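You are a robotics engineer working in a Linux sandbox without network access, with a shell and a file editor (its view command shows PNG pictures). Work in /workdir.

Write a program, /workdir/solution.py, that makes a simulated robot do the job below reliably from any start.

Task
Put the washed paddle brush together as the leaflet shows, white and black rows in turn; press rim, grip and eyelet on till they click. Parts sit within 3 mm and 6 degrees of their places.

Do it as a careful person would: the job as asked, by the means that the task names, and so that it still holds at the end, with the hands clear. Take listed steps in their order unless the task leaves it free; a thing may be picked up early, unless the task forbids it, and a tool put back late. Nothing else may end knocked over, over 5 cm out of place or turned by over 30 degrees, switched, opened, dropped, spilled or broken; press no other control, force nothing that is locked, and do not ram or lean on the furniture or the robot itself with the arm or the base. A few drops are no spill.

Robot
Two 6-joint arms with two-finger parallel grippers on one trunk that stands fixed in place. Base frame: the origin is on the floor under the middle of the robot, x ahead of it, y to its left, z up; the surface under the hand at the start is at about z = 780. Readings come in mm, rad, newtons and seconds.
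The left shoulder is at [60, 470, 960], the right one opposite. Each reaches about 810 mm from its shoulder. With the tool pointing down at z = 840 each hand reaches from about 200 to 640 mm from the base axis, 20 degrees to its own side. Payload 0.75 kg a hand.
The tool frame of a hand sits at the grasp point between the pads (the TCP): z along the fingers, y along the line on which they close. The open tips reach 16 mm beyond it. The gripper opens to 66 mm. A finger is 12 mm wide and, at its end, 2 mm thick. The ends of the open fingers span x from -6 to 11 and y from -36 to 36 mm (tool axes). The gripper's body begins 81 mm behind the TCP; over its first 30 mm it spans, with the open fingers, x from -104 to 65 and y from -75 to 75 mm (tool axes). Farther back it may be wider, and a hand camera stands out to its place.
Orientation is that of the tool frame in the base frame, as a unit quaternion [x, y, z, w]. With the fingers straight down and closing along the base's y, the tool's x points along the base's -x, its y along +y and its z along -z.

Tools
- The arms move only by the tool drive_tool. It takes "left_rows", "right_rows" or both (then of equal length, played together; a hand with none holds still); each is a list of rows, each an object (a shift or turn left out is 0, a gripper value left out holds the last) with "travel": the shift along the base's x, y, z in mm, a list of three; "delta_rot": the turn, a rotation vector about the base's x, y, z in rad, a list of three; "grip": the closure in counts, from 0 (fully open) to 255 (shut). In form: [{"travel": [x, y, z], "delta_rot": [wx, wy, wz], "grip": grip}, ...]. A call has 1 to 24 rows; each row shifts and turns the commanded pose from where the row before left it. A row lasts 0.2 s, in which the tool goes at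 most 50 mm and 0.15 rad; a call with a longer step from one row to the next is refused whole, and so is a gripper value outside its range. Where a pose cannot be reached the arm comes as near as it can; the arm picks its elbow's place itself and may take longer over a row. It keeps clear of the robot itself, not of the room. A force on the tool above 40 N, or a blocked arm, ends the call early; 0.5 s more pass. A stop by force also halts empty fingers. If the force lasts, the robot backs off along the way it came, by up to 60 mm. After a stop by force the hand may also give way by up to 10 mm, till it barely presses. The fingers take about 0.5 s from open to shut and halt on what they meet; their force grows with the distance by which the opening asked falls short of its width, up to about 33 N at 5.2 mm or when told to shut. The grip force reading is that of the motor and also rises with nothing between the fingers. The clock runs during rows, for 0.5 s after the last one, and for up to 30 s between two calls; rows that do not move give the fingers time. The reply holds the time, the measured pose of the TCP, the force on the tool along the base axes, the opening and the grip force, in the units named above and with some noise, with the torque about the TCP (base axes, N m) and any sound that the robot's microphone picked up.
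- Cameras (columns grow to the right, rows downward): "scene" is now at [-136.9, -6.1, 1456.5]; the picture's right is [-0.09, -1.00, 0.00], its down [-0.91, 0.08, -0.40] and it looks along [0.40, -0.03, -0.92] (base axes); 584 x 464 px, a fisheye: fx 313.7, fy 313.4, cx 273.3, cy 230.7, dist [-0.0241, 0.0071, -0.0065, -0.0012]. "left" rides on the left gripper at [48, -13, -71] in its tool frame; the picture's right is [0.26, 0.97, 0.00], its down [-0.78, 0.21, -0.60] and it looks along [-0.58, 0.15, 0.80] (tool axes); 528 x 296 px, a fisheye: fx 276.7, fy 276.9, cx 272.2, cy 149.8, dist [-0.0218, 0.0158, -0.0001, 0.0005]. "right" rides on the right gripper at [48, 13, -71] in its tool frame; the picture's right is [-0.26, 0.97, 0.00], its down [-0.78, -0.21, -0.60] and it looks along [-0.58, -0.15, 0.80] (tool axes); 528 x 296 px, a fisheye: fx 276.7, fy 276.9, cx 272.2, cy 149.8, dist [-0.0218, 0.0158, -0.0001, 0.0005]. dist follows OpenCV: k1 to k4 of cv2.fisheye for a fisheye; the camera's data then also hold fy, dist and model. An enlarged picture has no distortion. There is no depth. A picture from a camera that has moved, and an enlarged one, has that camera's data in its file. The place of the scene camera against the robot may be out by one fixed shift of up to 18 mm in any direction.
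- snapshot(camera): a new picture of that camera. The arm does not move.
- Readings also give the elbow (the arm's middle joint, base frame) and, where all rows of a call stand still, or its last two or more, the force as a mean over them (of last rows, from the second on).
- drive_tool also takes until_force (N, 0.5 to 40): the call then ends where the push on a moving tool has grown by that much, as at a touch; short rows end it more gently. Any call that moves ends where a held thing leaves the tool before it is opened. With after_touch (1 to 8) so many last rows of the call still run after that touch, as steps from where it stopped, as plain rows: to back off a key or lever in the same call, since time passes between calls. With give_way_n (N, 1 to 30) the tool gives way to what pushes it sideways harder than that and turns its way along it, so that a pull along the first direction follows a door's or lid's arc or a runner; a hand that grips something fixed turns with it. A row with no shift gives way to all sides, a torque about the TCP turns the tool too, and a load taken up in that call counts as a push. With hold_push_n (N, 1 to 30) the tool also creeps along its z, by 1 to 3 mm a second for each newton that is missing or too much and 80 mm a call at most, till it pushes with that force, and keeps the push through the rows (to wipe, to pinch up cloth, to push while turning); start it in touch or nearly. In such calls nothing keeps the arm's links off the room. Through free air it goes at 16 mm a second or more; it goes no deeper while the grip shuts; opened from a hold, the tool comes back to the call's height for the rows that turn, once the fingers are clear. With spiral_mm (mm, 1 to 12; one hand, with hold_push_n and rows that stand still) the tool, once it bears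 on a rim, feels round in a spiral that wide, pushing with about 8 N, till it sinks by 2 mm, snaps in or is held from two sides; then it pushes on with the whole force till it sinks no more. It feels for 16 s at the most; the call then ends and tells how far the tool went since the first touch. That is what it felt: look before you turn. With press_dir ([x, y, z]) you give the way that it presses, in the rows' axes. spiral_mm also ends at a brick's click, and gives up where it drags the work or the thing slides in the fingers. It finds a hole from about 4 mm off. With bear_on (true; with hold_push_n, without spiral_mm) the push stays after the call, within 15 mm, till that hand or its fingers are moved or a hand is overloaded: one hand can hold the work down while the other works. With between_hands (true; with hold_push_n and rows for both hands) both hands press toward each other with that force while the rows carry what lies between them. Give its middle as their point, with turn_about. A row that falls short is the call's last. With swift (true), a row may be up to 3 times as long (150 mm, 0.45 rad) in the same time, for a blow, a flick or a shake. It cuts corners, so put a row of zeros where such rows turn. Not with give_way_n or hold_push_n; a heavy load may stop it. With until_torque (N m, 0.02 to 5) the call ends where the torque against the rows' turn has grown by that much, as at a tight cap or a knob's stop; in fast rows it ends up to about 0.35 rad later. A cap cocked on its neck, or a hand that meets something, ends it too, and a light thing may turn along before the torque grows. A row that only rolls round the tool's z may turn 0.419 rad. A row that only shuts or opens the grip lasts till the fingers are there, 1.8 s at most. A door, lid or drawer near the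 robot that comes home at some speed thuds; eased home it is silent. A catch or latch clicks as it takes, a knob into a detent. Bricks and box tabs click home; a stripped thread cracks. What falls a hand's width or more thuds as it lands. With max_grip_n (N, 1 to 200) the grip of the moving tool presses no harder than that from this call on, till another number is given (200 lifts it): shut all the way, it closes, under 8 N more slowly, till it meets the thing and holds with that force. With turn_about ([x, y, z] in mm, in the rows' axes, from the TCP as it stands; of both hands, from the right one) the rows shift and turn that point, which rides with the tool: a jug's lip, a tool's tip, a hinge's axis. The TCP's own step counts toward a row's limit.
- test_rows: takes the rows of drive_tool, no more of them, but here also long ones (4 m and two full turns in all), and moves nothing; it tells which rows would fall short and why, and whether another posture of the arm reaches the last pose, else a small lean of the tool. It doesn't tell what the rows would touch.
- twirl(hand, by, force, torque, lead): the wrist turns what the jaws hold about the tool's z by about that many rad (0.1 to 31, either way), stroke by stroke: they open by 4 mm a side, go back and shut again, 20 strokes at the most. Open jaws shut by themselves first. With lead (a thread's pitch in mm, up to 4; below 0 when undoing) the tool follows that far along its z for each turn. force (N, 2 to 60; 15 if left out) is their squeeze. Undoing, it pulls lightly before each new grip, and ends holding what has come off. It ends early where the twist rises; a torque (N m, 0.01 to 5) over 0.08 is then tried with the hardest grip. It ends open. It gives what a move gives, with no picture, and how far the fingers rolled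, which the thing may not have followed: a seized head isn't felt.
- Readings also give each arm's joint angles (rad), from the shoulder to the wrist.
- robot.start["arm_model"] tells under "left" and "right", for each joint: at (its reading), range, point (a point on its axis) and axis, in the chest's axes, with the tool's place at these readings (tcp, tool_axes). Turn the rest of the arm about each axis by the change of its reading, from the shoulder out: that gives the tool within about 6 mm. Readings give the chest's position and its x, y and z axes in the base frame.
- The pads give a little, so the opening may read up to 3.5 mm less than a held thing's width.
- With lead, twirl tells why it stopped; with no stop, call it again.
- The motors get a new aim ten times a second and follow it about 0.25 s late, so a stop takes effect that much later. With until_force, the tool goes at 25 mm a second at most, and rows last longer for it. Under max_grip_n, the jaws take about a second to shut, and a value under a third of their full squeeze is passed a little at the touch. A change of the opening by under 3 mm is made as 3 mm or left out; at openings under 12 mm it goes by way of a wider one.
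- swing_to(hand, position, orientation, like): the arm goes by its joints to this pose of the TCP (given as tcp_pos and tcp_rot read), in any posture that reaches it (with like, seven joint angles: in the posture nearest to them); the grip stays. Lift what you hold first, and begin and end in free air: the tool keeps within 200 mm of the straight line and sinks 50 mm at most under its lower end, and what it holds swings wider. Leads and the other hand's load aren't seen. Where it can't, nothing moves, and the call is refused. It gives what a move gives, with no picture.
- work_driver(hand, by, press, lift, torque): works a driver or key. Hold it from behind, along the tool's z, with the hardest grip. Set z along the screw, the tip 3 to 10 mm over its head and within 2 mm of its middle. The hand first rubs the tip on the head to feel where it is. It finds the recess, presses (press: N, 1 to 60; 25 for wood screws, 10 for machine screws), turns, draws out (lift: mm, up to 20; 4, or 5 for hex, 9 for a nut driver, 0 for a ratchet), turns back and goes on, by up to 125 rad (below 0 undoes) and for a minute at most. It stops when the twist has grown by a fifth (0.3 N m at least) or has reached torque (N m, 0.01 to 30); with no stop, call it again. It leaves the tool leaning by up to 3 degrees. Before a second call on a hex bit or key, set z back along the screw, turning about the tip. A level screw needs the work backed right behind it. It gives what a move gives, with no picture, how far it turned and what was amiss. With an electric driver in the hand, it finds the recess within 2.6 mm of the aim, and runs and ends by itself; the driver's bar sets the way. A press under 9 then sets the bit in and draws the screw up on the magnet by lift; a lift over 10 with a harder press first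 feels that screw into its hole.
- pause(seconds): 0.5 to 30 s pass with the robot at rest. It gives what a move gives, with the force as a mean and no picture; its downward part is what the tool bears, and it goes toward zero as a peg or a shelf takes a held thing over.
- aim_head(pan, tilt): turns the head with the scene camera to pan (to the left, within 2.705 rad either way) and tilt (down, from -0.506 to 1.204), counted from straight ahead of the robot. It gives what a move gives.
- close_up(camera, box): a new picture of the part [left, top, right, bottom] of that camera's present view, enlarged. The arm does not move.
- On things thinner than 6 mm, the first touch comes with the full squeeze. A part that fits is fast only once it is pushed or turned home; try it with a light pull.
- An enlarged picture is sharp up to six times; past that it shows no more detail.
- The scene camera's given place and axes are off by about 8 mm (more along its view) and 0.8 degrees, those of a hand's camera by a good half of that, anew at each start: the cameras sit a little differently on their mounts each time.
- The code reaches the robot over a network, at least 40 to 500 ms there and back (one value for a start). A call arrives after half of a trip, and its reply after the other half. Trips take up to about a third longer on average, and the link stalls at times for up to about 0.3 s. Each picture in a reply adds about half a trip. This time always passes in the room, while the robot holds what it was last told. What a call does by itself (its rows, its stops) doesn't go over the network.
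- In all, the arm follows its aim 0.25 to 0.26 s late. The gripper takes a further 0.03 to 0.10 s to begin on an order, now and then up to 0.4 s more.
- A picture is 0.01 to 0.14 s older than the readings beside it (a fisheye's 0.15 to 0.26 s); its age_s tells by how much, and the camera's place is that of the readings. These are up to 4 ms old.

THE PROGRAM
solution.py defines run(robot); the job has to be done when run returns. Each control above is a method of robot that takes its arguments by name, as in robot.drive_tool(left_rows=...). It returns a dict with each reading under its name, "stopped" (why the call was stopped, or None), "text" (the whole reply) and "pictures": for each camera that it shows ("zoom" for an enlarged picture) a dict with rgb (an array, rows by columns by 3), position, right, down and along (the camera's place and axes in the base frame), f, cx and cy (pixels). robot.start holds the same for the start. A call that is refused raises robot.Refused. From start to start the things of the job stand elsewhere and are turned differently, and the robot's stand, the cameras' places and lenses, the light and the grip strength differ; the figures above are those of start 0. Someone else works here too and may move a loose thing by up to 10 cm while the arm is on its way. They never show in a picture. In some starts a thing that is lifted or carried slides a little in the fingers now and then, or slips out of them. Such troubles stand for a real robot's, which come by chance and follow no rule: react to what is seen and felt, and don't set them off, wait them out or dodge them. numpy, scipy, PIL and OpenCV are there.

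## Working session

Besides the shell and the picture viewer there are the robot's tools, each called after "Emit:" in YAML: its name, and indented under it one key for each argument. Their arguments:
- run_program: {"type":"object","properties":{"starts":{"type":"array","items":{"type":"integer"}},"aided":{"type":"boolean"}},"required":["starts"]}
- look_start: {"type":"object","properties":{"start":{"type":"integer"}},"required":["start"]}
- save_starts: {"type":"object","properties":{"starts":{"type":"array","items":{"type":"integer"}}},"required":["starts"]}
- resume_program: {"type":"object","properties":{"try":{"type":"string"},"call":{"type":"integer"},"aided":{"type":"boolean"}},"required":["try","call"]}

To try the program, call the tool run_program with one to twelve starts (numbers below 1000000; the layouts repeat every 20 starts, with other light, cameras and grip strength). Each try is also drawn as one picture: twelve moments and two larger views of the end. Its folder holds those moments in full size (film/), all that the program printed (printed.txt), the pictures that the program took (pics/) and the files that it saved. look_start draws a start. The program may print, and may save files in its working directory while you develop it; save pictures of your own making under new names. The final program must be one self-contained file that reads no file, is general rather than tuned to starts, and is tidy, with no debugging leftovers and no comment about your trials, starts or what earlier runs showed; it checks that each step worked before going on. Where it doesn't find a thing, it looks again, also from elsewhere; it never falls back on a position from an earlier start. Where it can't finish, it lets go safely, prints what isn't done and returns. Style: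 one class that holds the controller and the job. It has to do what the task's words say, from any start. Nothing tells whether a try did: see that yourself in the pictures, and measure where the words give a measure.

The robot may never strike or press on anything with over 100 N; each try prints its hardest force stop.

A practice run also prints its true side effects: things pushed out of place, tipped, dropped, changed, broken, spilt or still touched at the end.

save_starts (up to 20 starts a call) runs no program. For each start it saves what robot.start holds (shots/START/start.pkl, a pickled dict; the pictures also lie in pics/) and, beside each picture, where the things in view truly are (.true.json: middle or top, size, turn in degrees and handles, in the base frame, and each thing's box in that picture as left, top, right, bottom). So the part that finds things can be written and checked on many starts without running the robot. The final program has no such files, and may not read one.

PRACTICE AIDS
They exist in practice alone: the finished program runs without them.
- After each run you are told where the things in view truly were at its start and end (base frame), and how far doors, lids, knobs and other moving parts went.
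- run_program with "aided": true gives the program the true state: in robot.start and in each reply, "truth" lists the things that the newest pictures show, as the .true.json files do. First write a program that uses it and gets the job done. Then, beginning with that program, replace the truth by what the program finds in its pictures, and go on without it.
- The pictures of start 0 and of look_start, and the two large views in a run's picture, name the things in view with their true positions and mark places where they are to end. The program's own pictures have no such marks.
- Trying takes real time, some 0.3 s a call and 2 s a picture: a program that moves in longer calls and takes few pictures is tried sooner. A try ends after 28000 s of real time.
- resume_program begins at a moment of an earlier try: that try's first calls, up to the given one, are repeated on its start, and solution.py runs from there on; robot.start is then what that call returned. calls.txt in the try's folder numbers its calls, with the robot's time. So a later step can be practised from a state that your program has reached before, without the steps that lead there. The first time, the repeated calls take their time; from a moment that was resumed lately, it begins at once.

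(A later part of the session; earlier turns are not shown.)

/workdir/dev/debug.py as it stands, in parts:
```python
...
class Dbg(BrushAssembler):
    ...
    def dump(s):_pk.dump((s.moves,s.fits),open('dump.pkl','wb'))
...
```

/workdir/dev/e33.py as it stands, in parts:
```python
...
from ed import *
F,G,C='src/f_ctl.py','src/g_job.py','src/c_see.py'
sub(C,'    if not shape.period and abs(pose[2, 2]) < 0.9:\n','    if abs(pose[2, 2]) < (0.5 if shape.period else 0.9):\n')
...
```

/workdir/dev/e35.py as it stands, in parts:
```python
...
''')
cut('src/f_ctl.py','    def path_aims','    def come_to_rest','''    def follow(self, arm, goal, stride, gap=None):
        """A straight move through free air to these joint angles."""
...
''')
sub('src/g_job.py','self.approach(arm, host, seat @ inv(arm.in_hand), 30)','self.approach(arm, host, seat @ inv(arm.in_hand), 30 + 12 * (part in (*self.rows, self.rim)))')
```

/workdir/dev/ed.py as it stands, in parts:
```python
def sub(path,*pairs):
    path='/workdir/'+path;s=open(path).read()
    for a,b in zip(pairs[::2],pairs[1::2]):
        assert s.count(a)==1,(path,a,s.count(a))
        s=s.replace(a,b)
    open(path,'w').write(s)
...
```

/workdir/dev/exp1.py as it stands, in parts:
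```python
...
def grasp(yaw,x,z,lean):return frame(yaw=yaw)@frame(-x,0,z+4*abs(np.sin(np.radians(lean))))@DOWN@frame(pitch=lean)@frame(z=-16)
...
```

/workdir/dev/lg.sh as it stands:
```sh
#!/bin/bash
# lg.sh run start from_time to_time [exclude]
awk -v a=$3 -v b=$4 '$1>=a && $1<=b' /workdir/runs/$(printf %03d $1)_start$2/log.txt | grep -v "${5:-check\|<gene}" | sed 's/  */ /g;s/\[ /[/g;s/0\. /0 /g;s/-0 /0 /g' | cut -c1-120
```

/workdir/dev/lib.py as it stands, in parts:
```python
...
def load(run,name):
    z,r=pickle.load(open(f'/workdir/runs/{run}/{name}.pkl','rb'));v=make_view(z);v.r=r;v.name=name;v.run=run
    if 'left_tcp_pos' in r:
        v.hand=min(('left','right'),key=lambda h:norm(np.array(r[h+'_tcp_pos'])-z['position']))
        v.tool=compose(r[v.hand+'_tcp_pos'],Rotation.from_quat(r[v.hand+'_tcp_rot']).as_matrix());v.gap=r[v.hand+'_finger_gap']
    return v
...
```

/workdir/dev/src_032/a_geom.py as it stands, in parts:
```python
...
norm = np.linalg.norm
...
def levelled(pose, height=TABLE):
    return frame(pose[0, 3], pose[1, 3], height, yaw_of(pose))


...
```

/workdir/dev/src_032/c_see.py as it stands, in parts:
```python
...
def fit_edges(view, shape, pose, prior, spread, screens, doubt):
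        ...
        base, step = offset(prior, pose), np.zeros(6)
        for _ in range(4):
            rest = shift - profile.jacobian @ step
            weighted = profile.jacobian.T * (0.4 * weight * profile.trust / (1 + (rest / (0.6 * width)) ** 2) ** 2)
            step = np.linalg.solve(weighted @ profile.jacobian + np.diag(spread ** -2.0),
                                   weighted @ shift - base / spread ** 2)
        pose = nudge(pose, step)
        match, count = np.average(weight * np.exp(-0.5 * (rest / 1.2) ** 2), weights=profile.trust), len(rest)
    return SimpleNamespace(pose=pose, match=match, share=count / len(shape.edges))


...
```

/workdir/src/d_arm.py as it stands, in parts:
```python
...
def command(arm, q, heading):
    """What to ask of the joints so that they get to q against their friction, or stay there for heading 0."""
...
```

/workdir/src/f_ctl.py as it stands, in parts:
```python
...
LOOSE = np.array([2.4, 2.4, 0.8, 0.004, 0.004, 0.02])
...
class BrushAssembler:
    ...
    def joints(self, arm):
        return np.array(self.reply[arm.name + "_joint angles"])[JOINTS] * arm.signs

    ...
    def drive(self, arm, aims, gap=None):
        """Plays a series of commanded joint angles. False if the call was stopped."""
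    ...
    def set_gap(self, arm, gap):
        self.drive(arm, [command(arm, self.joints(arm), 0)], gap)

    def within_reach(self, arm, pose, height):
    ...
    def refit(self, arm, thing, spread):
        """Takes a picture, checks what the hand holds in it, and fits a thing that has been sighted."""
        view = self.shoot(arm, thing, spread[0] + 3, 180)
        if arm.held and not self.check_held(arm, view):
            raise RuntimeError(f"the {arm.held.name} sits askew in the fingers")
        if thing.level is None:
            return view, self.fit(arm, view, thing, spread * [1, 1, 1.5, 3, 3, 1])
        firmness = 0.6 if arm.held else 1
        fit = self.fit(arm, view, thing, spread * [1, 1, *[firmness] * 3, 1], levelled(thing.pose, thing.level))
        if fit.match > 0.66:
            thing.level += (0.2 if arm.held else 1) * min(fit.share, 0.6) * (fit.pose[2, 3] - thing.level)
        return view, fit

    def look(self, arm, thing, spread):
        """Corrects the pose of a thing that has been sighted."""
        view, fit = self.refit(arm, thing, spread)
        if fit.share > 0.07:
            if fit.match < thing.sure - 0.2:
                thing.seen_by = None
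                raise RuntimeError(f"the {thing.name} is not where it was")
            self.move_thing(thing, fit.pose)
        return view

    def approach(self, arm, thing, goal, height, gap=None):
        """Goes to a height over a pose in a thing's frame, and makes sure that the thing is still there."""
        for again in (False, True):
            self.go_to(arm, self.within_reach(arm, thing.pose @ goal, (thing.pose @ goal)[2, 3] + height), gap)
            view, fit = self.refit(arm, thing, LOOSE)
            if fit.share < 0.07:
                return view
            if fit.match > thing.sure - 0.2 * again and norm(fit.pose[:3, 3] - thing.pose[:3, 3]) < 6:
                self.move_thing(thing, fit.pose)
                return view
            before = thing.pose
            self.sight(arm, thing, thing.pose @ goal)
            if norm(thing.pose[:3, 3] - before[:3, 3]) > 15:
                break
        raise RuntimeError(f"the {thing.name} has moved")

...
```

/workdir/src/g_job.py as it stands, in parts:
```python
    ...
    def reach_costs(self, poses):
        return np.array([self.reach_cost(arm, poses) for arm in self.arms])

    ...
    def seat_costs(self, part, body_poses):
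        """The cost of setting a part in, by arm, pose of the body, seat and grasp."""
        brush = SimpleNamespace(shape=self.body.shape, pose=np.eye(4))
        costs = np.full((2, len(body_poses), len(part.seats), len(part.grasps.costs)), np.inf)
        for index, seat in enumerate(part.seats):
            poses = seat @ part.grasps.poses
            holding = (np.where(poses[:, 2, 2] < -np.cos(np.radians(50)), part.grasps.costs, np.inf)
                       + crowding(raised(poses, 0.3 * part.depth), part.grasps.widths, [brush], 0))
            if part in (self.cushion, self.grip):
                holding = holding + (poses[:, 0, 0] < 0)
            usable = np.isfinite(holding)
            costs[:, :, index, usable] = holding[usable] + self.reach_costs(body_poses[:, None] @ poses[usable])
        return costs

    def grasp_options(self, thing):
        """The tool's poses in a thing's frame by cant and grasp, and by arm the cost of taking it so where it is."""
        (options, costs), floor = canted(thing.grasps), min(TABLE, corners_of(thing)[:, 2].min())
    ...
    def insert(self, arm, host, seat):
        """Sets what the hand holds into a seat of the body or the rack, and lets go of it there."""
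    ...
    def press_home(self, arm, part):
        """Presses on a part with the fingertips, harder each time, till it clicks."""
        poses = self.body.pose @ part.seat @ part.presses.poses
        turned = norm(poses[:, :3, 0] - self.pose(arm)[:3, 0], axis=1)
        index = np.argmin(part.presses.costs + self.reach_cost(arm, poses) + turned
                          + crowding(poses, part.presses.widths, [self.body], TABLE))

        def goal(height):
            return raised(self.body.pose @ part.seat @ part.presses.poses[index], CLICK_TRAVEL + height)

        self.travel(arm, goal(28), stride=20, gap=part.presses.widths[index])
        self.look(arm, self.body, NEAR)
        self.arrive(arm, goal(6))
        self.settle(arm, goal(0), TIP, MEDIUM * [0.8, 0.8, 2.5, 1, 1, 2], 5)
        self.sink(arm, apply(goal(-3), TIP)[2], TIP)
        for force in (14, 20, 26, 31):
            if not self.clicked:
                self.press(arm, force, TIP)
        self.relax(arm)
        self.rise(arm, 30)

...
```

View /workdir/v/a.png

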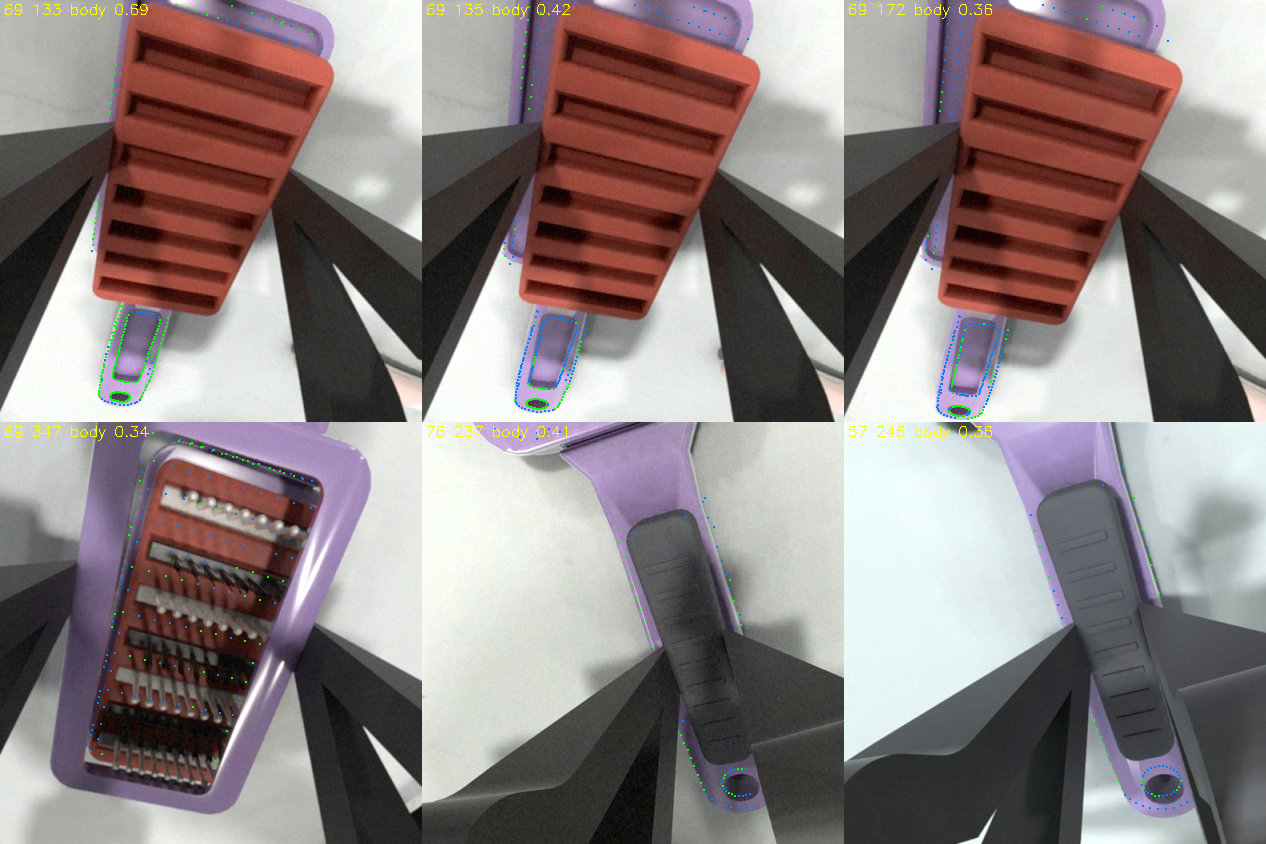

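```bash
cd /workdir; cp -r src dev/src_033; python3 - <<'E'
import sys
sys.path.insert(0,'dev')
from ed import *
sub('src/c_see.py','return SimpleNamespace(pose=pose, match=match, share=count / len(shape.edges))',
'return SimpleNamespace(pose=pose, match=match, share=count / len(shape.edges), telling=count > 28)')
sub('src/f_ctl.py','''        firmness = 0.6 if arm.held else 1
        fit = self.fit(arm, view, thing, spread * [1, 1, *[firmness] * 3, 1], levelled(thing.pose, thing.level))
''','''        firmness, prior = np.r_[1, 1, [0.6 if arm.held else 1] * 3, 1], levelled(thing.pose, thing.level)
        fit = self.fit(arm, view, thing, spread * firmness, prior)
        if fit.match < thing.sure and spread is not LOOSE:
            wider = self.fit(arm, view, thing, LOOSE * firmness, prior)
            fit = wider if wider.match > fit.match + 0.1 else fit
''','        if fit.share > 0.07:\n            if fit.match','        if fit.telling:\n            if fit.match',
'            if fit.share < 0.07:\n','            if not fit.telling:\n',
'''        self.drive(arm, [command(arm, self.joints(arm), 0)], gap)
''','''        if not any(self.drive(arm, [command(arm, self.joints(arm), 0)], gap) for _ in range(3)):
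            raise RuntimeError("the fingers were stopped: " + self.reply["stopped"])
''')
sub('src/g_job.py','''        """The cost of setting a part in, by arm, pose of the body, seat and grasp."""
''','''        """The cost of setting a part in, by arm, pose of the body, seat and grasp.

        Close to its shoulder an arm is stiff, and sinks at a slant.
        """
''','''self.reach_costs(body_poses[:, None] @ poses[usable])
        return costs
''','''self.reach_costs(body_poses[:, None] @ poses[usable])
        places = (body_poses @ part.seats[0])[:, :2, 3]
        radii = np.array([norm(places - arm.shoulder[:2], axis=1) for arm in self.arms])
        return costs + ((400 - radii).clip(min=0)[..., None, None] / 70) ** 2
''')
E
for s in 42 52; do grep -B8 "has moved" runs/033_start$s/log.txt | grep -E "PICK|refit|best_" | cut -c1-110 | head -3; done; python3 dev/show.py 2 0.8 33_52 198c 33_53 175c
```

```text
1035    fit 255 best_ grip 0.83 0.74 0.8 [ 1.9 -0.2  5.   1.7 -0.5 -0.1] z784.8 
1035    fit 256 best_ grip 0.87 0.74 0.8 [ 0.3  0.   0.1 -1.4 -0.3 -0.1] z779.9 
1035    fit 257 best_ grip 0.84 0.74 0.9 [ 0.3  0.2  0.1 -0.  -0.   0. ] z779.9 
1078    fit 262 best_ grip 0.80 0.68 0.5 [ 1.5 -0.1  3.2  8.6 -0.2 -0.1] z782.8 
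1078    fit 263 best_ grip 0.78 0.71 0.3 [-5.8  3.  -5.4 -1.2  1.   0.5] z774.1 
1078    fit 264 best_ grip 0.87 0.70 0.4 [-1.9  2.3 -3.8 -0.5  0.7  0.4] z775.7 
```

View /workdir/v/a.png

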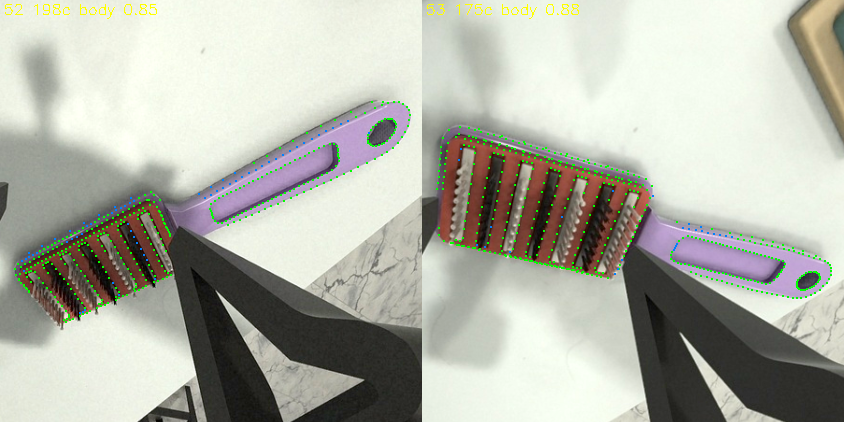

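```bash
cd /workdir; dev/lg.sh 33 42 985 1036 xxx | grep -v "best_ .* 0\.[0-7]" | cut -c1-100; echo; dev/lg.sh 33 52 1000 1100 xxx | grep -v "best_ [a-z]* 0\.[0-7]" | cut -c1-100
```

```text
986 sunk press_home 3.7 6.4
988 press 14 [0 0.6 -0.5] [0.4, -0.4, 19.2]
990 press 20 [-1.1 0.6 -0.4] [1.7, -1.5, 21.2]
991 ! press None ['heard: snap']
991 press 26 [-0.6 1. -1.1] [5.2, -5.6, 29.2]
1005 flat (294 -137 780 y0 t0)
1005 PICK right grip (294 -144 780 y0 t0) grasp 15 lean 5 stretch 381 call 772
1018 fit 240 refit grip 0.07 0.78 -1.0 [0.1 0.6 0 0 0 0 ] z780.2 
1035 flat (332 -227 780 y-7 t0)
1035 fit 261 adopt board 0.79 0.14 1.0 [-6.2 1.2 0.1 0 0 -0.4] z778.6 
1035 TROUBLE the grip has moved call 787

1013 settle 3 [-0.5 0.2 0.6 0.9 0.5 0.3]
1013 fit 235 refit grip 0.85 0.73 0.7 [-0.1 0 -0.1 0 0 0 ] z778.8 
1019 fit 236 fit grip 0.84 0.49 0.7 [-0.4 0 0.2 0.2 0.7 0.6] z817.5 
1019 fit 237 fit grip 0.86 0.49 0.7 [-0.4 0 0 0.9 1.5 0.5] z817.4 
1019 held 13.9 [-0.4 0 -0.1 0.2 0 0.6]
1019 PUT grip (444 -24 780 y165 t0)
1028 fit 238 fit grip 0.82 0.50 0.6 [0 0 0.1 0.1 -0.1 -0.1] z807.8 
1028 fit 239 fit grip 0.85 0.51 0.6 [0 0.1 -0.1 0.8 0.5 -0.3] z807.7 
1032 sunk put 2.9 6.9
1036 put [0.3 1.6 0.9 0.3 -0.2 0 ]
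1052 fit 240 best_ grip 0.84 0.60 0.7 [-5.2 -17. -1.3 -0.2 3.1 -1.4] z779.5 
1052 fit 242 best_ grip 0.82 0.74 0.7 [-5.3 -17.8 -0.7 -4.8 1.7 -1.3] z780.0 
1052 fit 244 best_ grip 0.82 0.59 0.7 [-5.3 -17. -0.6 -0.3 0.2 -1.4] z780.2 
1052 fit 245 best_ grip 0.85 0.59 0.7 [-4.9 -17. -1.6 -0.3 0.1 -1.3] z779.2 
1052 fit 246 best_ grip 0.82 0.59 0.7 [-0.2 0.1 -3.8 0 0 -0.1] z780.2 
1052 fit 247 best_ grip 0.85 0.59 0.7 [0.2 0 -4.8 0 0 0 ] z779.2 
1052 flat (452 -10 779 y164 t0)
1052 PICK left grip (452 -10 779 y164 t0) grasp 7 lean 25 stretch 530 call 740
1060 fit 248 refit grip 0.15 0.73 -1.0 [1. -2.1 0 0 0 -0.2] z779.2 
1070 fit 255 best_ grip 0.90 0.77 1.0 [2.2 92.1 -1. 1.2 1.4 -12.6] z778.2 
1070 fit 256 best_ grip 0.88 0.77 1.0 [2.2 91.2 1.5 2. 0.9 -12.7] z780.7 
1070 fit 257 best_ grip 0.86 0.77 1.0 [1.4 96.3 -11.1 -2.2 2. -12.2] z768.1 
1070 fit 259 best_ grip 0.91 0.77 1.0 [2.3 91.4 0.3 0 0 -13.2] z779.5 
1078 fit 261 best_ grip 0.89 0.69 0.4 [-2.2 2.4 -4. -1. -0.7 -0.3] z775.5 
1078 fit 262 best_ grip 0.80 0.68 0.5 [1.5 -0.1 3.2 8.6 -0.2 -0.1] z782.8 
1078 fit 264 best_ grip 0.87 0.70 0.4 [-1.9 2.3 -3.8 -0.5 0.7 0.4] z775.7 
1078 flat (425 -98 779 y151 t0)
1078 TROUBLE the grip has moved call 754
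1083 PICK left grip (425 -98 779 y151 t0) grasp 7 lean 25 stretch 581 call 755
1087 fit 269 refit grip 0.75 0.73 0.7 [0 -0.1 0.2 0 0 -0.1] z778.8 
```

```bash
cd /workdir; sed -i 's/ and spread is not LOOSE:/ and spread[0] < LOOSE[0]:/' src/f_ctl.py; cat > /tmp/q.py <<'E'
import sys;sys.path.insert(0,'/workdir/dev')
from off import *
import collections
D=collections.defaultdict(list)
for r in sorted(glob.glob('/workdir/runs/03[23]_*')):
    for f in pickle.load(open(r+'/dump.pkl','rb'))[1]:
        if f['who']=='refit':D[f['name'][:3],(f['held'] or '')[:3]].append((f['share']*len(f['shape'].edges),f['match']))
for k,v in sorted(D.items()):
    v=np.array(v);print(k,len(v),np.percentile(v[:,0],[0,5,50]).round(),np.percentile(v[:,1],[0,5,25,50]).round(2))
E
python3 /tmp/q.py; for s in 69 76 42 46 47 51 52 53 57; do f=runs/033_start$s/log.txt; echo -n "$s: ";grep -E " contact|INSERT" $f | awk '{if($2=="INSERT")printf "|%s ",substr($3,1,2); else printf "%s ",$(NF)}'; echo; grep -E "seat .* False" $f; done; grep -h " press " runs/03[23]_*/log.txt | grep -v '!' | awk '{print $3}' | sort | uniq -c
```

```text
('bod', '') 276 [  0.  56. 233.] [0.   0.63 0.74 0.78]
('bod', 'cus') 125 [ 12.  35. 174.] [0.36 0.64 0.74 0.79]
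('bod', 'eye') 64 [68. 75. 96.] [0.64 0.65 0.72 0.74]
('bod', 'gri') 79 [35. 49. 71.] [0.36 0.55 0.76 0.81]
('bod', 'rim') 92 [ 10.  51. 146.] [0.34 0.55 0.63 0.69]
('bod', 'row') 473 [  0. 182. 302.] [0.   0.59 0.69 0.74]
('cus', '') 56 [271. 276. 284.] [0.76 0.79 0.83 0.85]
('eye', '') 44 [113. 114. 117.] [0.62 0.66 0.72 0.76]
('gri', '') 51 [ 98. 104. 108.] [0.07 0.61 0.72 0.77]
('rac', '') 246 [ 65.  85. 151.] [0.67 0.74 0.79 0.82]
('rac', 'row') 16 [  0.  56. 112.] [0.   0.19 0.6  0.67]
('rim', '') 47 [169. 182. 192.] [0.72 0.77 0.82 0.86]
('row', '') 5 [131. 132. 143.] [0.51 0.52 0.53 0.6 ]
69: |cu 4.5 2.8 |cu |cu 10.2 8.1 |cu 3.7 5.1 2.6 1.7 |ro 1.7 |ro 1.4 |ro 1.3 |ro 0.9 |ro 1.3 |ro 1.4 |ro 1.2 |ri |ri 2.5 |gr 2.0 |ey 1.9 
76: |cu 0.9 |ro 0.2 |ro -0.1 |ro 0.1 |ro 0.1 |ro 0.2 |ro -0.4 |ro -0.2 |ri 1.4 |gr |gr 3.1 4.2 3.0 |ey 2.2 
42: |cu 1.0 |ro 0.5 |ro 0.9 |ro 0.7 |ro 0.5 |ro 0.8 |ro 0.8 |ro 0.9 |ri 7.3 3.6 |gr 2.4 |ey 2.6 
46: |cu 1.1 |ro 0.3 |ro 0.5 |ro 0.6 |ro 0.3 |ro -1.3 |ro 0.2 |ro 0.2 |ri 0.9 |gr 2.4 |ey 1.8 
773  seat rim False [ 0.  0. -0. -0. -0. -0.] out -0.0 
47: |cu 1.8 1.4 |ro 0.3 |ro 0.5 |ro 1.1 |ro 0.7 |ro -2.3 |ro 0.0 |ro 0.5 |ri 2.2 |gr 1.6 |ey 1.2 
51: |cu 1.4 |ro -0.4 |ro 0.2 |ro 1.3 |ro 0.8 |ro 0.8 |ro 0.7 |ro -1.3 |ri 2.5 |gr 1.9 |ey 2.4 
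52: |cu 0.4 |ro 1.2 |ro 0.6 |ro 1.6 |ro 1.4 |ro 1.1 |ro 0.5 |ro 0.6 |ri 1.9 |gr 0.8 |ey 2.6 
53: |cu 1.3 |ro 0.4 |ro 1.2 |ro 1.0 |ro 0.7 |ro 1.0 |ro 1.1 |ro 1.1 |ri 1.8 |gr 2.8 |ey 2.1 
57: |cu 0.5 |ro 0.7 |ro 1.0 |ro 0.6 |ro 1.2 |ro 0.6 |ro 0.9 |ro 0.7 |ri 2.0 |gr |gr 1.8 |ey 2.6 
     48 14
     32 20
     11 26
      1 31
```

```bash
cd /workdir; grep -B5 " press 31" runs/03[23]_*/log.txt | cut -c6-120; grep -h -B1 -E " press (26)" runs/03[23]_*/log.txt | grep " press 26" | cut -c1-90; dev/lg.sh 33 46 760 800 xxx | grep -v best_ | cut -c1-100
```

```text
033_start51/log.txt-913  sunk press_home 3.4 7.1
033_start51/log.txt-915  press 14 [-0.  -0.2 -0.5] [2.4, 2.1, 19.1]
033_start51/log.txt-916  press 20 [-0.4 -0.3 -0. ] [0.4, 1.4, 21.1]
033_start51/log.txt-918  press 26 [-0.3 -0.4 -0.1] [2.8, 4.8, 23.1]
033_start51/log.txt-920    ! press None ['heard: snap']
033_start51/log.txt:920  press 31 [-0.5 -0.8 -0.9] [2.2, 5.0, 30.1]
1497  press 26 [ 0.2 -0.1 -1.3] [4.0, -1.5, 32.6]
1592  press 26 [-0.7  1.4 -0.9] [2.2, -3.2, 29.1]
991  press 26 [-0.6  1.  -1.1] [5.2, -5.6, 29.2]
818  press 26 [-0.3 -0.9 -0.8] [1.5, 3.8, 28.0]
1101  press 26 [-0.4 -0.7 -0.9] [3.7, 6.1, 29.4]
1230  press 26 [-0.1 -0.6 -0.9] [4.7, 4.5, 31.7]
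918  press 26 [-0.3 -0.4 -0.1] [2.8, 4.8, 23.1]
1174  press 26 [ 0.   0.2 -1.1] [4.8, -0.6, 31.2]
1029  press 26 [-0.3 -0.  -1. ] [5.9, -1.1, 24.4]
832  press 26 [-1.6 -1.8 -1. ] [1.1, 4.0, 29.5]
1540  press 26 [-0.1 -0.2 -1.1] [2.6, -0.4, 27.4]
764 settle 3 [-0.9 -1.3 -5.8 -0.4 0 0 ]
766 sunk insert [-2.6 0.4 0.3 0.6 0.6 0.1] 3.6
767 fit 196 fit rim 0.83 0.75 0.7 [0 0 -0.1 -0.1 0.1 0.1] z786.7 
767 fit 197 refit body 0.83 0.10 -1.0 [1.3 1.6 0.1 0 0 0.1] z779.6 
767 contact [-1.3 2. 0.1 0.5 0.8 0.1] out 0.9 
773 fit 198 refit body 0.59 0.20 -1.0 [0.3 2.1 -0.5 0 0 0 ] z779.2 
773 fit 199 is_se rim 0.84 0.78 0.7 [-0.6 3.9 0.4 -0.7 0.5 0 ] z786.6 
773 seat rim False [0 0 0 0 0 -0.] out -0.0 
778 fit 206 adopt board 0.52 0.20 0.7 [-0.6 1. 0 0 0 1.2] z775.1 
793 fit 207 refit body 0.74 0.42 1.0 [1.4 -0.6 -0.4 -0.1 0.7 -0.4] z781.4 
793 fit 208 is_se rim 0.85 0.80 0.9 [-0.2 0.1 -1.6 3.2 -1.1 0.2] z786.8 
793 seat rim True [-0.2 0.1 -1.6 3.2 -1.1 0.2] out 0.8 
798 fit 209 refit body 0.66 0.09 -0.5 [-0.6 0 -0.3 0 0 0.3] z781.1 
```

```bash
cd /workdir; sed -i 's/for force in (14, 20, 26, 31):/for force in (14, 20, 26, 31, 35):/' src/g_job.py; awk 'length>120{print FILENAME": "FNR": "length}' src/*.py; ./build.sh dev/debug.py
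```

```text
(no output)
```

Emit:
run_program:
  starts: [44,45,48,50,54,59,89,96]

```text
start 44: the program ran to its end; ended at 1035 s after 784 calls; force stops 0; side effects: none; picture: runs/034_start44/film.png
truly, at the start (base frame, mm): paddle brush body middle [524.0, -64.0, 785.0], turned -78.0 degrees; pin row middle [394.0, 253.0, 803.0], turned -83.0 degrees; bristle row middle [407.0, 146.0, 802.0], turned -83.0 degrees; pin row middle [397.0, 226.0, 803.0], turned -83.0 degrees; bristle row middle [410.0, 119.0, 802.0], turned -83.0 degrees; pin row middle [400.0, 199.0, 803.0], turned -83.0 degrees; bristle row middle [413.0, 92.0, 802.0], turned -83.0 degrees; pin row middle [404.0, 172.0, 803.0], turned -83.0 degrees; slotted cushion middle [564.0, -363.0, 792.0], turned 44.0 degrees; brush rim middle [468.0, -285.0, 793.0], turned -90.0 degrees; handle grip middle [391.0, -147.0, 786.0], turned 128.0 degrees; hanging eyelet middle [562.0, -219.0, 796.0], turned -6.0 degrees; drying rack middle [404.0, 172.0, 788.0], turned -83.0 degrees; brush parts board middle [480.0, -285.0, 787.0], turned -90.0 degrees
truly, at the end (base frame, mm): paddle brush body middle [424.0, -59.0, 785.0], turned 148.0 degrees; pin row middle [405.0, -47.0, 799.0], turned 148.0 degrees; bristle row middle [394.0, -40.0, 798.0], turned -32.0 degrees; pin row middle [384.0, -33.0, 799.0], turned 148.0 degrees; bristle row middle [373.0, -26.0, 798.0], turned -32.0 degrees; pin row middle [361.0, -19.0, 799.0], turned 148.0 degrees; bristle row middle [350.0, -12.0, 798.0], turned -32.0 degrees; pin row middle [340.0, -6.0, 799.0], turned 148.0 degrees; slotted cushion middle [373.0, -26.0, 789.0], turned -32.0 degrees; brush rim middle [372.0,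 -26.0, 792.0], turned 148.0 degrees; handle grip middle [463.0, -83.0, 793.0], turned 148.0 degrees; hanging eyelet middle [507.0, -112.0, 789.0], turned -13.0 degrees; brush parts board middle [480.0, -285.0, 787.0], turned -90.0 degrees; tail comb middle [345.0, -670.0, 759.0], turned -82.0 degrees; drying rack middle [403.0, 172.0, 788.0], turned -83.0 degrees; sideboard top drawer middle [492.0, 352.0, 640.0], slid to 0.0 (shut 0.0, open 400.0)
truly, parts that move: sideboard top drawer slides from 0 (shut) to 400 (open) mm: 0 at the start, 0 to 0 on the way, 0 at the end; sideboard right door turns from 0 (shut) to 88 (open) degrees: 0 at the start, 0 to 0 on the way, 0 at the end
The brush is put together; rim, grip and eyelet have clicked home.
settle 1.9

start 45: the program ran to its end; ended at 1056 s after 809 calls; force stops 0; side effects: none; picture: runs/034_start45/film.png
truly, at the start (base frame, mm): paddle brush body middle [467.0, -118.0, 785.0], turned -101.0 degrees; pin row middle [383.0, 224.0, 803.0], turned -85.0 degrees; bristle row middle [393.0, 117.0, 802.0], turned -85.0 degrees; pin row middle [385.0, 198.0, 803.0], turned -85.0 degrees; bristle row middle [396.0, 90.0, 802.0], turned -85.0 degrees; pin row middle [388.0, 171.0, 803.0], turned -85.0 degrees; bristle row middle [398.0, 63.0, 802.0], turned -85.0 degrees; pin row middle [391.0, 144.0, 803.0], turned -85.0 degrees; slotted cushion middle [421.0, -192.0, 792.0], turned 152.0 degrees; brush rim middle [413.0, -345.0, 793.0], turned -87.0 degrees; handle grip middle [384.0, -43.0, 786.0], turned 48.0 degrees; hanging eyelet middle [272.0, -405.0, 788.0], turned 124.0 degrees; drying rack middle [391.0, 144.0, 788.0], turned -85.0 degrees; hairbrush middle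 [624.0, 190.0, 796.0], turned 1.0 degrees; brush parts board middle [425.0, -344.0, 787.0], turned -87.0 degrees; hair clump middle [696.0, 192.0, 814.0]
truly, at the end (base frame, mm): paddle brush body middle [304.0, 6.0, 785.0], turned -91.0 degrees; pin row middle [304.0, -16.0, 799.0], turned 90.0 degrees; bristle row middle [304.0, -29.0, 798.0], turned -90.0 degrees; pin row middle [304.0, -42.0, 799.0], turned 90.0 degrees; bristle row middle [304.0, -55.0, 798.0], turned -90.0 degrees; pin row middle [304.0, -68.0, 799.0], turned -90.0 degrees; bristle row middle [304.0, -81.0, 798.0], turned -90.0 degrees; pin row middle [304.0, -94.0, 799.0], turned -90.0 degrees; slotted cushion middle [304.0, -55.0, 789.0], turned 90.0 degrees; brush rim middle [303.0, -55.0, 792.0], turned -91.0 degrees; handle grip middle [305.0, 52.0, 793.0], turned 89.0 degrees; hanging eyelet middle [305.0, 105.0, 789.0], turned 62.0 degrees; brush parts board middle [425.0, -344.0, 787.0], turned -87.0 degrees; tail comb middle [295.0, -720.0, 759.0], turned -82.0 degrees; drying rack middle [391.0, 144.0, 788.0], turned -85.0 degrees; sideboard top drawer middle [442.0, 302.0, 640.0], slid to 0.0 (shut 0.0, open 400.0)
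truly, parts that move: sideboard top drawer slides from 0 (shut) to 400 (open) mm: 0 at the start, 0 to 0 on the way, 0 at the end; sideboard right door turns from 0 (shut) to 88 (open) degrees: 0 at the start, 0 to 0 on the way, 0 at the end
The brush is put together; rim, grip and eyelet have clicked home.
settle 1.8

start 48: the program ran to its end; ended at 1395 s after 1072 calls; force stops 0; side effects: none; picture: runs/034_start48/film.png
truly, at the start (base frame, mm): paddle brush body middle [439.0, -63.0, 785.0], turned -89.0 degrees; pin row middle [373.0, 268.0, 803.0], turned -102.0 degrees; bristle row middle [350.0, 162.0, 802.0], turned -102.0 degrees; pin row middle [367.0, 242.0, 803.0], turned -102.0 degrees; bristle row middle [345.0, 136.0, 802.0], turned -102.0 degrees; pin row middle [361.0, 215.0, 803.0], turned -102.0 degrees; bristle row middle [339.0, 110.0, 802.0], turned -102.0 degrees; pin row middle [356.0, 189.0, 803.0], turned -102.0 degrees; slotted cushion middle [366.0, -112.0, 789.0], turned -48.0 degrees; brush rim middle [418.0, -285.0, 793.0], turned -90.0 degrees; handle grip middle [546.0, -49.0, 786.0], turned 177.0 degrees; hanging eyelet middle [578.0, -91.0, 788.0], turned -17.0 degrees; drying rack middle [356.0, 189.0, 788.0], turned -102.0 degrees; brush parts board middle [430.0, -285.0, 787.0], turned -90.0 degrees; brush leaflet middle [706.0, -66.0, 913.0], turned -88.0 degrees; hairbrush middle [624.0, 240.0, 796.0], turned 1.0 degrees
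truly, at the end (base frame, mm): paddle brush body middle [464.0, 224.0, 785.0], turned -105.0 degrees; pin row middle [459.0, 202.0, 799.0], turned -105.0 degrees; bristle row middle [455.0, 190.0, 798.0], turned -105.0 degrees; pin row middle [451.0, 177.0, 799.0], turned -105.0 degrees; bristle row middle [448.0, 165.0, 798.0], turned -105.0 degrees; pin row middle [445.0, 152.0, 799.0], turned -105.0 degrees; bristle row middle [441.0, 140.0, 798.0], turned -105.0 degrees; pin row middle [437.0, 128.0, 799.0], turned -105.0 degrees; slotted cushion middle [448.0, 165.0, 789.0], turned -105.0 degrees; brush rim middle [448.0, 165.0, 792.0], turned 75.0 degrees; handle grip middle [476.0, 268.0, 793.0], turned 75.0 degrees; hanging eyelet middle [490.0, 319.0, 789.0], turned -93.0 degrees; brush parts board middle [430.0, -285.0, 787.0], turned -90.0 degrees; drying rack middle [355.0, 190.0, 788.0], turned -102.0 degrees; tail comb middle [295.0, -670.0, 759.0], turned -82.0 degrees; sideboard top drawer middle [442.0, 352.0, 640.0], slid to 0.0 (shut 0.0, open 400.0)
truly, parts that move: sideboard top drawer slides from 0 (shut) to 400 (open) mm: 0 at the start, 0 to 0 on the way, 0 at the end; sideboard right door turns from 0 (shut) to 88 (open) degrees: 0 at the start, 0 to 0 on the way, 0 at the end
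The brush is put together; rim, grip and eyelet have clicked home.
settle 2.1

start 50: the program ran to its end; ended at 1326 s after 1037 calls; force stops 0; side effects: none; picture: runs/034_start50/film.png
truly, at the start (base frame, mm): paddle brush body middle [503.0, 37.0, 785.0], turned -86.0 degrees; pin row middle [413.0, 316.0, 803.0], turned -93.0 degrees; bristle row middle [408.0, 208.0, 802.0], turned -93.0 degrees; pin row middle [412.0, 289.0, 803.0], turned -93.0 degrees; bristle row middle [407.0, 181.0, 802.0], turned -93.0 degrees; pin row middle [411.0, 262.0, 803.0], turned -93.0 degrees; bristle row middle [406.0, 154.0, 802.0], turned -93.0 degrees; pin row middle [409.0, 235.0, 803.0], turned -93.0 degrees; slotted cushion middle [561.0, -76.0, 790.0], turned -28.0 degrees; brush rim middle [468.0, -235.0, 793.0], turned -90.0 degrees; handle grip middle [378.0, -280.0, 794.0], turned -86.0 degrees; hanging eyelet middle [579.0, -414.0, 765.0], turned -24.0 degrees; drying rack middle [409.0, 235.0, 788.0], turned -93.0 degrees; brush parts board middle [480.0, -235.0, 787.0], turned -90.0 degrees
truly, at the end (base frame, mm): paddle brush body middle [483.0, 432.0, 785.0], turned 107.0 degrees; pin row middle [477.0, 453.0, 799.0], turned -73.0 degrees; bristle row middle [474.0, 466.0, 798.0], turned -73.0 degrees; pin row middle [470.0, 478.0, 799.0], turned -73.0 degrees; bristle row middle [466.0, 490.0, 798.0], turned 107.0 degrees; pin row middle [462.0, 503.0, 799.0], turned -74.0 degrees; bristle row middle [459.0, 515.0, 798.0], turned 107.0 degrees; pin row middle [455.0, 528.0, 799.0], turned -73.0 degrees; slotted cushion middle [466.0, 490.0, 789.0], turned 107.0 degrees; brush rim middle [466.0, 490.0, 792.0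], turned -73.0 degrees; handle grip middle [497.0, 388.0, 793.0], turned 107.0 degrees; hanging eyelet middle [512.0, 337.0, 789.0], turned -84.0 degrees; drying rack middle [409.0, 235.0, 788.0], turned -93.0 degrees; brush parts board middle [484.0, -233.0, 787.0], turned -90.0 degrees; tail comb middle [345.0, -620.0, 759.0], turned -82.0 degrees; sideboard top drawer middle [492.0, 402.0, 640.0], slid to 0.0 (shut 0.0, open 400.0)
truly, parts that move: sideboard top drawer slides from 0 (shut) to 400 (open) mm: 0 at the start, 0 to 0 on the way, 0 at the end; sideboard right door turns from 0 (shut) to 88 (open) degrees: 0 at the start, 0 to 0 on the way, 0 at the end
The brush is put together; rim, grip and eyelet have clicked home.
settle 2.6

start 54: the program ran to its end; ended at 1558 s after 1122 calls; force stops 0; side effects: none; picture: runs/034_start54/film.png
truly, at the start (base frame, mm): paddle brush body middle [453.0, -102.0, 785.0], turned -89.0 degrees; pin row middle [364.0, 211.0, 803.0], turned -95.0 degrees; bristle row middle [355.0, 103.0, 802.0], turned -95.0 degrees; pin row middle [362.0, 184.0, 803.0], turned -95.0 degrees; bristle row middle [353.0, 76.0, 802.0], turned -95.0 degrees; pin row middle [360.0, 157.0, 803.0], turned -95.0 degrees; bristle row middle [351.0, 49.0, 802.0], turned -95.0 degrees; pin row middle [357.0, 130.0, 803.0], turned -95.0 degrees; slotted cushion middle [449.0, -236.0, 793.0], turned -162.0 degrees; brush rim middle [417.0, -342.0, 793.0], turned -89.0 degrees; handle grip middle [516.0, -318.0, 794.0], turned -156.0 degrees; hanging eyelet middle [299.0, -131.0, 788.0], turned 34.0 degrees; drying rack middle [357.0, 130.0, 788.0], turned -95.0 degrees; brush parts board middle [429.0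, -342.0, 787.0], turned -89.0 degrees; hairbrush middle [624.0, 190.0, 796.0], turned 1.0 degrees; brush leaflet middle [716.0, -122.0, 913.0], turned -99.0 degrees
truly, at the end (base frame, mm): paddle brush body middle [451.0, 50.0, 785.0], turned -91.0 degrees; pin row middle [450.0, 28.0, 799.0], turned 89.0 degrees; bristle row middle [450.0, 15.0, 798.0], turned -91.0 degrees; pin row middle [450.0, 2.0, 799.0], turned 89.0 degrees; bristle row middle [450.0, -11.0, 798.0], turned -91.0 degrees; pin row middle [450.0, -24.0, 799.0], turned 90.0 degrees; bristle row middle [449.0, -37.0, 798.0], turned -91.0 degrees; pin row middle [449.0, -50.0, 799.0], turned -91.0 degrees; slotted cushion middle [449.0, -11.0, 789.0], turned 89.0 degrees; brush rim middle [450.0, -11.0, 792.0], turned 89.0 degrees; handle grip middle [452.0, 96.0, 793.0], turned -91.0 degrees; hanging eyelet middle [453.0, 149.0, 789.0], turned 33.0 degrees; brush parts board middle [429.0, -341.0, 787.0], turned -88.0 degrees; tail comb middle [295.0, -720.0, 759.0], turned -82.0 degrees; drying rack middle [356.0, 129.0, 788.0], turned -95.0 degrees; hairbrush middle [613.0, 336.0, 796.0], turned 9.0 degrees
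truly, parts that move: sideboard top drawer slides from 0 (shut) to 400 (open) mm: 0 at the start, 0 to 0 on the way, 0 at the end; sideboard right door turns from 0 (shut) to 88 (open) degrees: 0 at the start, 0 to 0 on the way, 0 at the end
The brush is put together; rim, grip and eyelet have clicked home.
settle 2.4

start 59: the program ran to its end; ended at 1472 s after 1095 calls; force stops 0; side effects: none; picture: runs/034_start59/film.png
truly, at the start (base frame, mm): paddle brush body middle [590.0, -27.0, 785.0], turned -108.0 degrees; pin row middle [423.0, 263.0, 803.0], turned -87.0 degrees; bristle row middle [428.0, 155.0, 802.0], turned -87.0 degrees; pin row middle [424.0, 236.0, 803.0], turned -87.0 degrees; bristle row middle [430.0, 128.0, 802.0], turned -87.0 degrees; pin row middle [426.0, 209.0, 803.0], turned -87.0 degrees; bristle row middle [431.0, 101.0, 802.0], turned -87.0 degrees; pin row middle [427.0, 182.0, 803.0], turned -87.0 degrees; slotted cushion middle [602.0, -291.0, 793.0], turned -86.0 degrees; brush rim middle [512.0, -297.0, 793.0], turned -86.0 degrees; handle grip middle [558.0, -128.0, 793.0], turned -9.0 degrees; hanging eyelet middle [502.0, -36.0, 788.0], turned -86.0 degrees; drying rack middle [427.0, 182.0, 788.0], turned -87.0 degrees; brush parts board middle [524.0, -296.0, 787.0], turned -86.0 degrees
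truly, at the end (base frame, mm): paddle brush body middle [498.0, 413.0, 785.0], turned 110.0 degrees; pin row middle [491.0, 434.0, 799.0], turned -70.0 degrees; bristle row middle [486.0, 446.0, 798.0], turned -70.0 degrees; pin row middle [482.0, 458.0, 799.0], turned -70.0 degrees; bristle row middle [477.0, 470.0, 798.0], turned -70.0 degrees; pin row middle [473.0, 483.0, 799.0], turned -70.0 degrees; bristle row middle [469.0, 495.0, 798.0], turned 110.0 degrees; pin row middle [465.0, 508.0, 799.0], turned -70.0 degrees; slotted cushion middle [478.0, 470.0, 789.0], turned 110.0 degrees; brush rim middle [478.0, 470.0, 792.0], turned -70.0 degrees; handle grip middle [514.0, 369.0, 793.0], turned 110.0 degrees; hanging eyelet middle [532.0, 319.0, 789.0], turned 62.0 degrees; brush parts board middle [525.0, -296.0, 787.0], turned -86.0 degrees; drying rack middle [426.0, 182.0, 788.0], turned -87.0 degrees; tail comb middle [395.0, -670.0, 759.0], turned -82.0 degrees; sideboard top drawer middle [542.0, 352.0, 640.0], slid to 0.0 (shut 0.0, open 400.0)
truly, parts that move: sideboard top drawer slides from 0 (shut) to 400 (open) mm: 0 at the start, 0 to 0 on the way, 0 at the end; sideboard right door turns from 0 (shut) to 88 (open) degrees: 0 at the start, 0 to 0 on the way, 0 at the end
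1001 s: the rim has moved
The brush is put together; rim, grip and eyelet have clicked home.
settle 2.9

start 89: the program ran to its end; ended at 1261 s after 932 calls; force stops 0; side effects: none; picture: runs/034_start89/film.png
truly, at the start (base frame, mm): paddle brush body middle [408.0, 7.0, 785.0], turned -90.0 degrees; pin row middle [263.0, 322.0, 803.0], turned -75.0 degrees; bristle row middle [290.0, 218.0, 802.0], turned -75.0 degrees; pin row middle [269.0, 296.0, 803.0], turned -75.0 degrees; bristle row middle [297.0, 192.0, 802.0], turned -75.0 degrees; pin row middle [276.0, 270.0, 803.0], turned -75.0 degrees; bristle row middle [303.0, 165.0, 802.0], turned -75.0 degrees; pin row middle [283.0, 244.0, 803.0], turned -75.0 degrees; slotted cushion middle [436.0, -115.0, 793.0], turned -91.0 degrees; brush rim middle [366.0, -233.0, 793.0], turned -90.0 degrees; handle grip middle [314.0, 77.0, 786.0], turned -30.0 degrees; hanging eyelet middle [336.0, 12.0, 788.0], turned 125.0 degrees; brush parts board middle [378.0, -233.0, 787.0], turned -90.0 degrees; drying rack middle [283.0, 244.0, 788.0], turned -75.0 degrees; brush leaflet middle [655.0, -41.0, 913.0], turned -82.0 degrees; hairbrush middle [574.0, 290.0, 796.0], turned 1.0 degrees
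truly, at the end (base frame, mm): paddle brush body middle [417.0, 288.0, 785.0], turned -92.0 degrees; pin row middle [417.0, 266.0, 799.0], turned 88.0 degrees; bristle row middle [416.0, 254.0, 798.0], turned 88.0 degrees; pin row middle [416.0, 240.0, 799.0], turned 88.0 degrees; bristle row middle [415.0, 227.0, 798.0], turned 88.0 degrees; pin row middle [415.0, 214.0, 799.0], turned 88.0 degrees; bristle row middle [415.0, 201.0, 798.0], turned -92.0 degrees; pin row middle [414.0, 188.0, 799.0], turned 88.0 degrees; slotted cushion middle [415.0, 228.0, 789.0], turned 88.0 degrees; brush rim middle [415.0, 227.0, 792.0], turned 88.0 degrees; handle grip middle [418.0, 334.0, 793.0], turned -92.0 degrees; hanging eyelet middle [420.0, 387.0, 789.0], turned 60.0 degrees; drying rack middle [287.0, 244.0, 788.0], turned -76.0 degrees; tail comb middle [245.0, -620.0, 759.0], turned -82.0 degrees; brush parts board middle [378.0, -233.0, 787.0], turned -90.0 degrees; hairbrush middle [563.0, 436.0, 796.0], turned 9.0 degrees
The brush is put together; rim, grip and eyelet have clicked home.
settle 2.3

start 96: the program ran to its end; ended at 1184 s after 826 calls; force stops 0; side effects: none; picture: runs/034_start96/film.png
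truly, at the start (base frame, mm): paddle brush body middle [412.0, 28.0, 785.0], turned -65.0 degrees; pin row middle [303.0, 375.0, 803.0], turned -92.0 degrees; bristle row middle [300.0, 267.0, 802.0], turned -92.0 degrees; pin row middle [302.0, 348.0, 803.0], turned -92.0 degrees; bristle row middle [299.0, 240.0, 802.0], turned -92.0 degrees; pin row middle [302.0, 321.0, 803.0], turned -92.0 degrees; bristle row middle [299.0, 213.0, 802.0], turned -92.0 degrees; pin row middle [301.0, 294.0, 803.0], turned -92.0 degrees; slotted cushion middle [486.0, 10.0, 789.0], turned -49.0 degrees; brush rim middle [368.0, -185.0, 793.0], turned -90.0 degrees; handle grip middle [252.0, -64.0, 786.0], turned -158.0 degrees; hanging eyelet middle [232.0, -130.0, 788.0], turned -25.0 degrees; drying rack middle [301.0, 294.0, 788.0], turned -92.0 degrees; hairbrush middle [574.0, 340.0, 796.0], turned 1.0 degrees; brush parts board middle [380.0, -185.0, 787.0], turned -90.0 degrees; hair clump middle [646.0, 342.0, 814.0]
truly, at the end (base frame, mm): paddle brush body middle [342.0, 92.0, 785.0], turned -123.0 degrees; pin row middle [330.0, 74.0, 799.0], turned 57.0 degrees; bristle row middle [323.0, 63.0, 798.0], turned 57.0 degrees; pin row middle [316.0, 52.0, 799.0], turned 57.0 degrees; bristle row middle [309.0, 41.0, 798.0], turned 57.0 degrees; pin row middle [302.0, 30.0, 799.0], turned 57.0 degrees; bristle row middle [295.0, 19.0, 798.0], turned 57.0 degrees; pin row middle [287.0, 8.0, 799.0], turned 57.0 degrees; slotted cushion middle [308.0, 41.0, 789.0], turned -123.0 degrees; brush rim middle [309.0, 41.0, 792.0], turned -123.0 degrees; handle grip middle [367.0, 131.0, 793.0], turned -123.0 degrees; hanging eyelet middle [396.0, 175.0, 789.0], turned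 -58.0 degrees; drying rack middle [302.0, 292.0, 788.0], turned -92.0 degrees; tail comb middle [245.0, -570.0, 759.0], turned -82.0 degrees; brush parts board middle [380.0, -185.0, 787.0], turned -90.0 degrees; hairbrush middle [563.0, 486.0, 796.0], turned 9.0 degrees
The brush is put together; rim, grip and eyelet have clicked home.
settle 2.2
```

```bash
cd /workdir && cat build.sh && ./build.sh src/z_run.py && python3 -m py_compile solution.py && wc solution.py && cat src/z_run.py && grep -n "open(\|imwrite\|truth\|savez\|pickle" solution.py | head -20
```

```text
#!/bin/bash
cd /workdir; cat src/[a-y]_*.py "$@" > solution.py; python3 -m py_compile solution.py
  2110  13423 107718 solution.py


def run(robot):
    BrushAssembler(robot).work()
```

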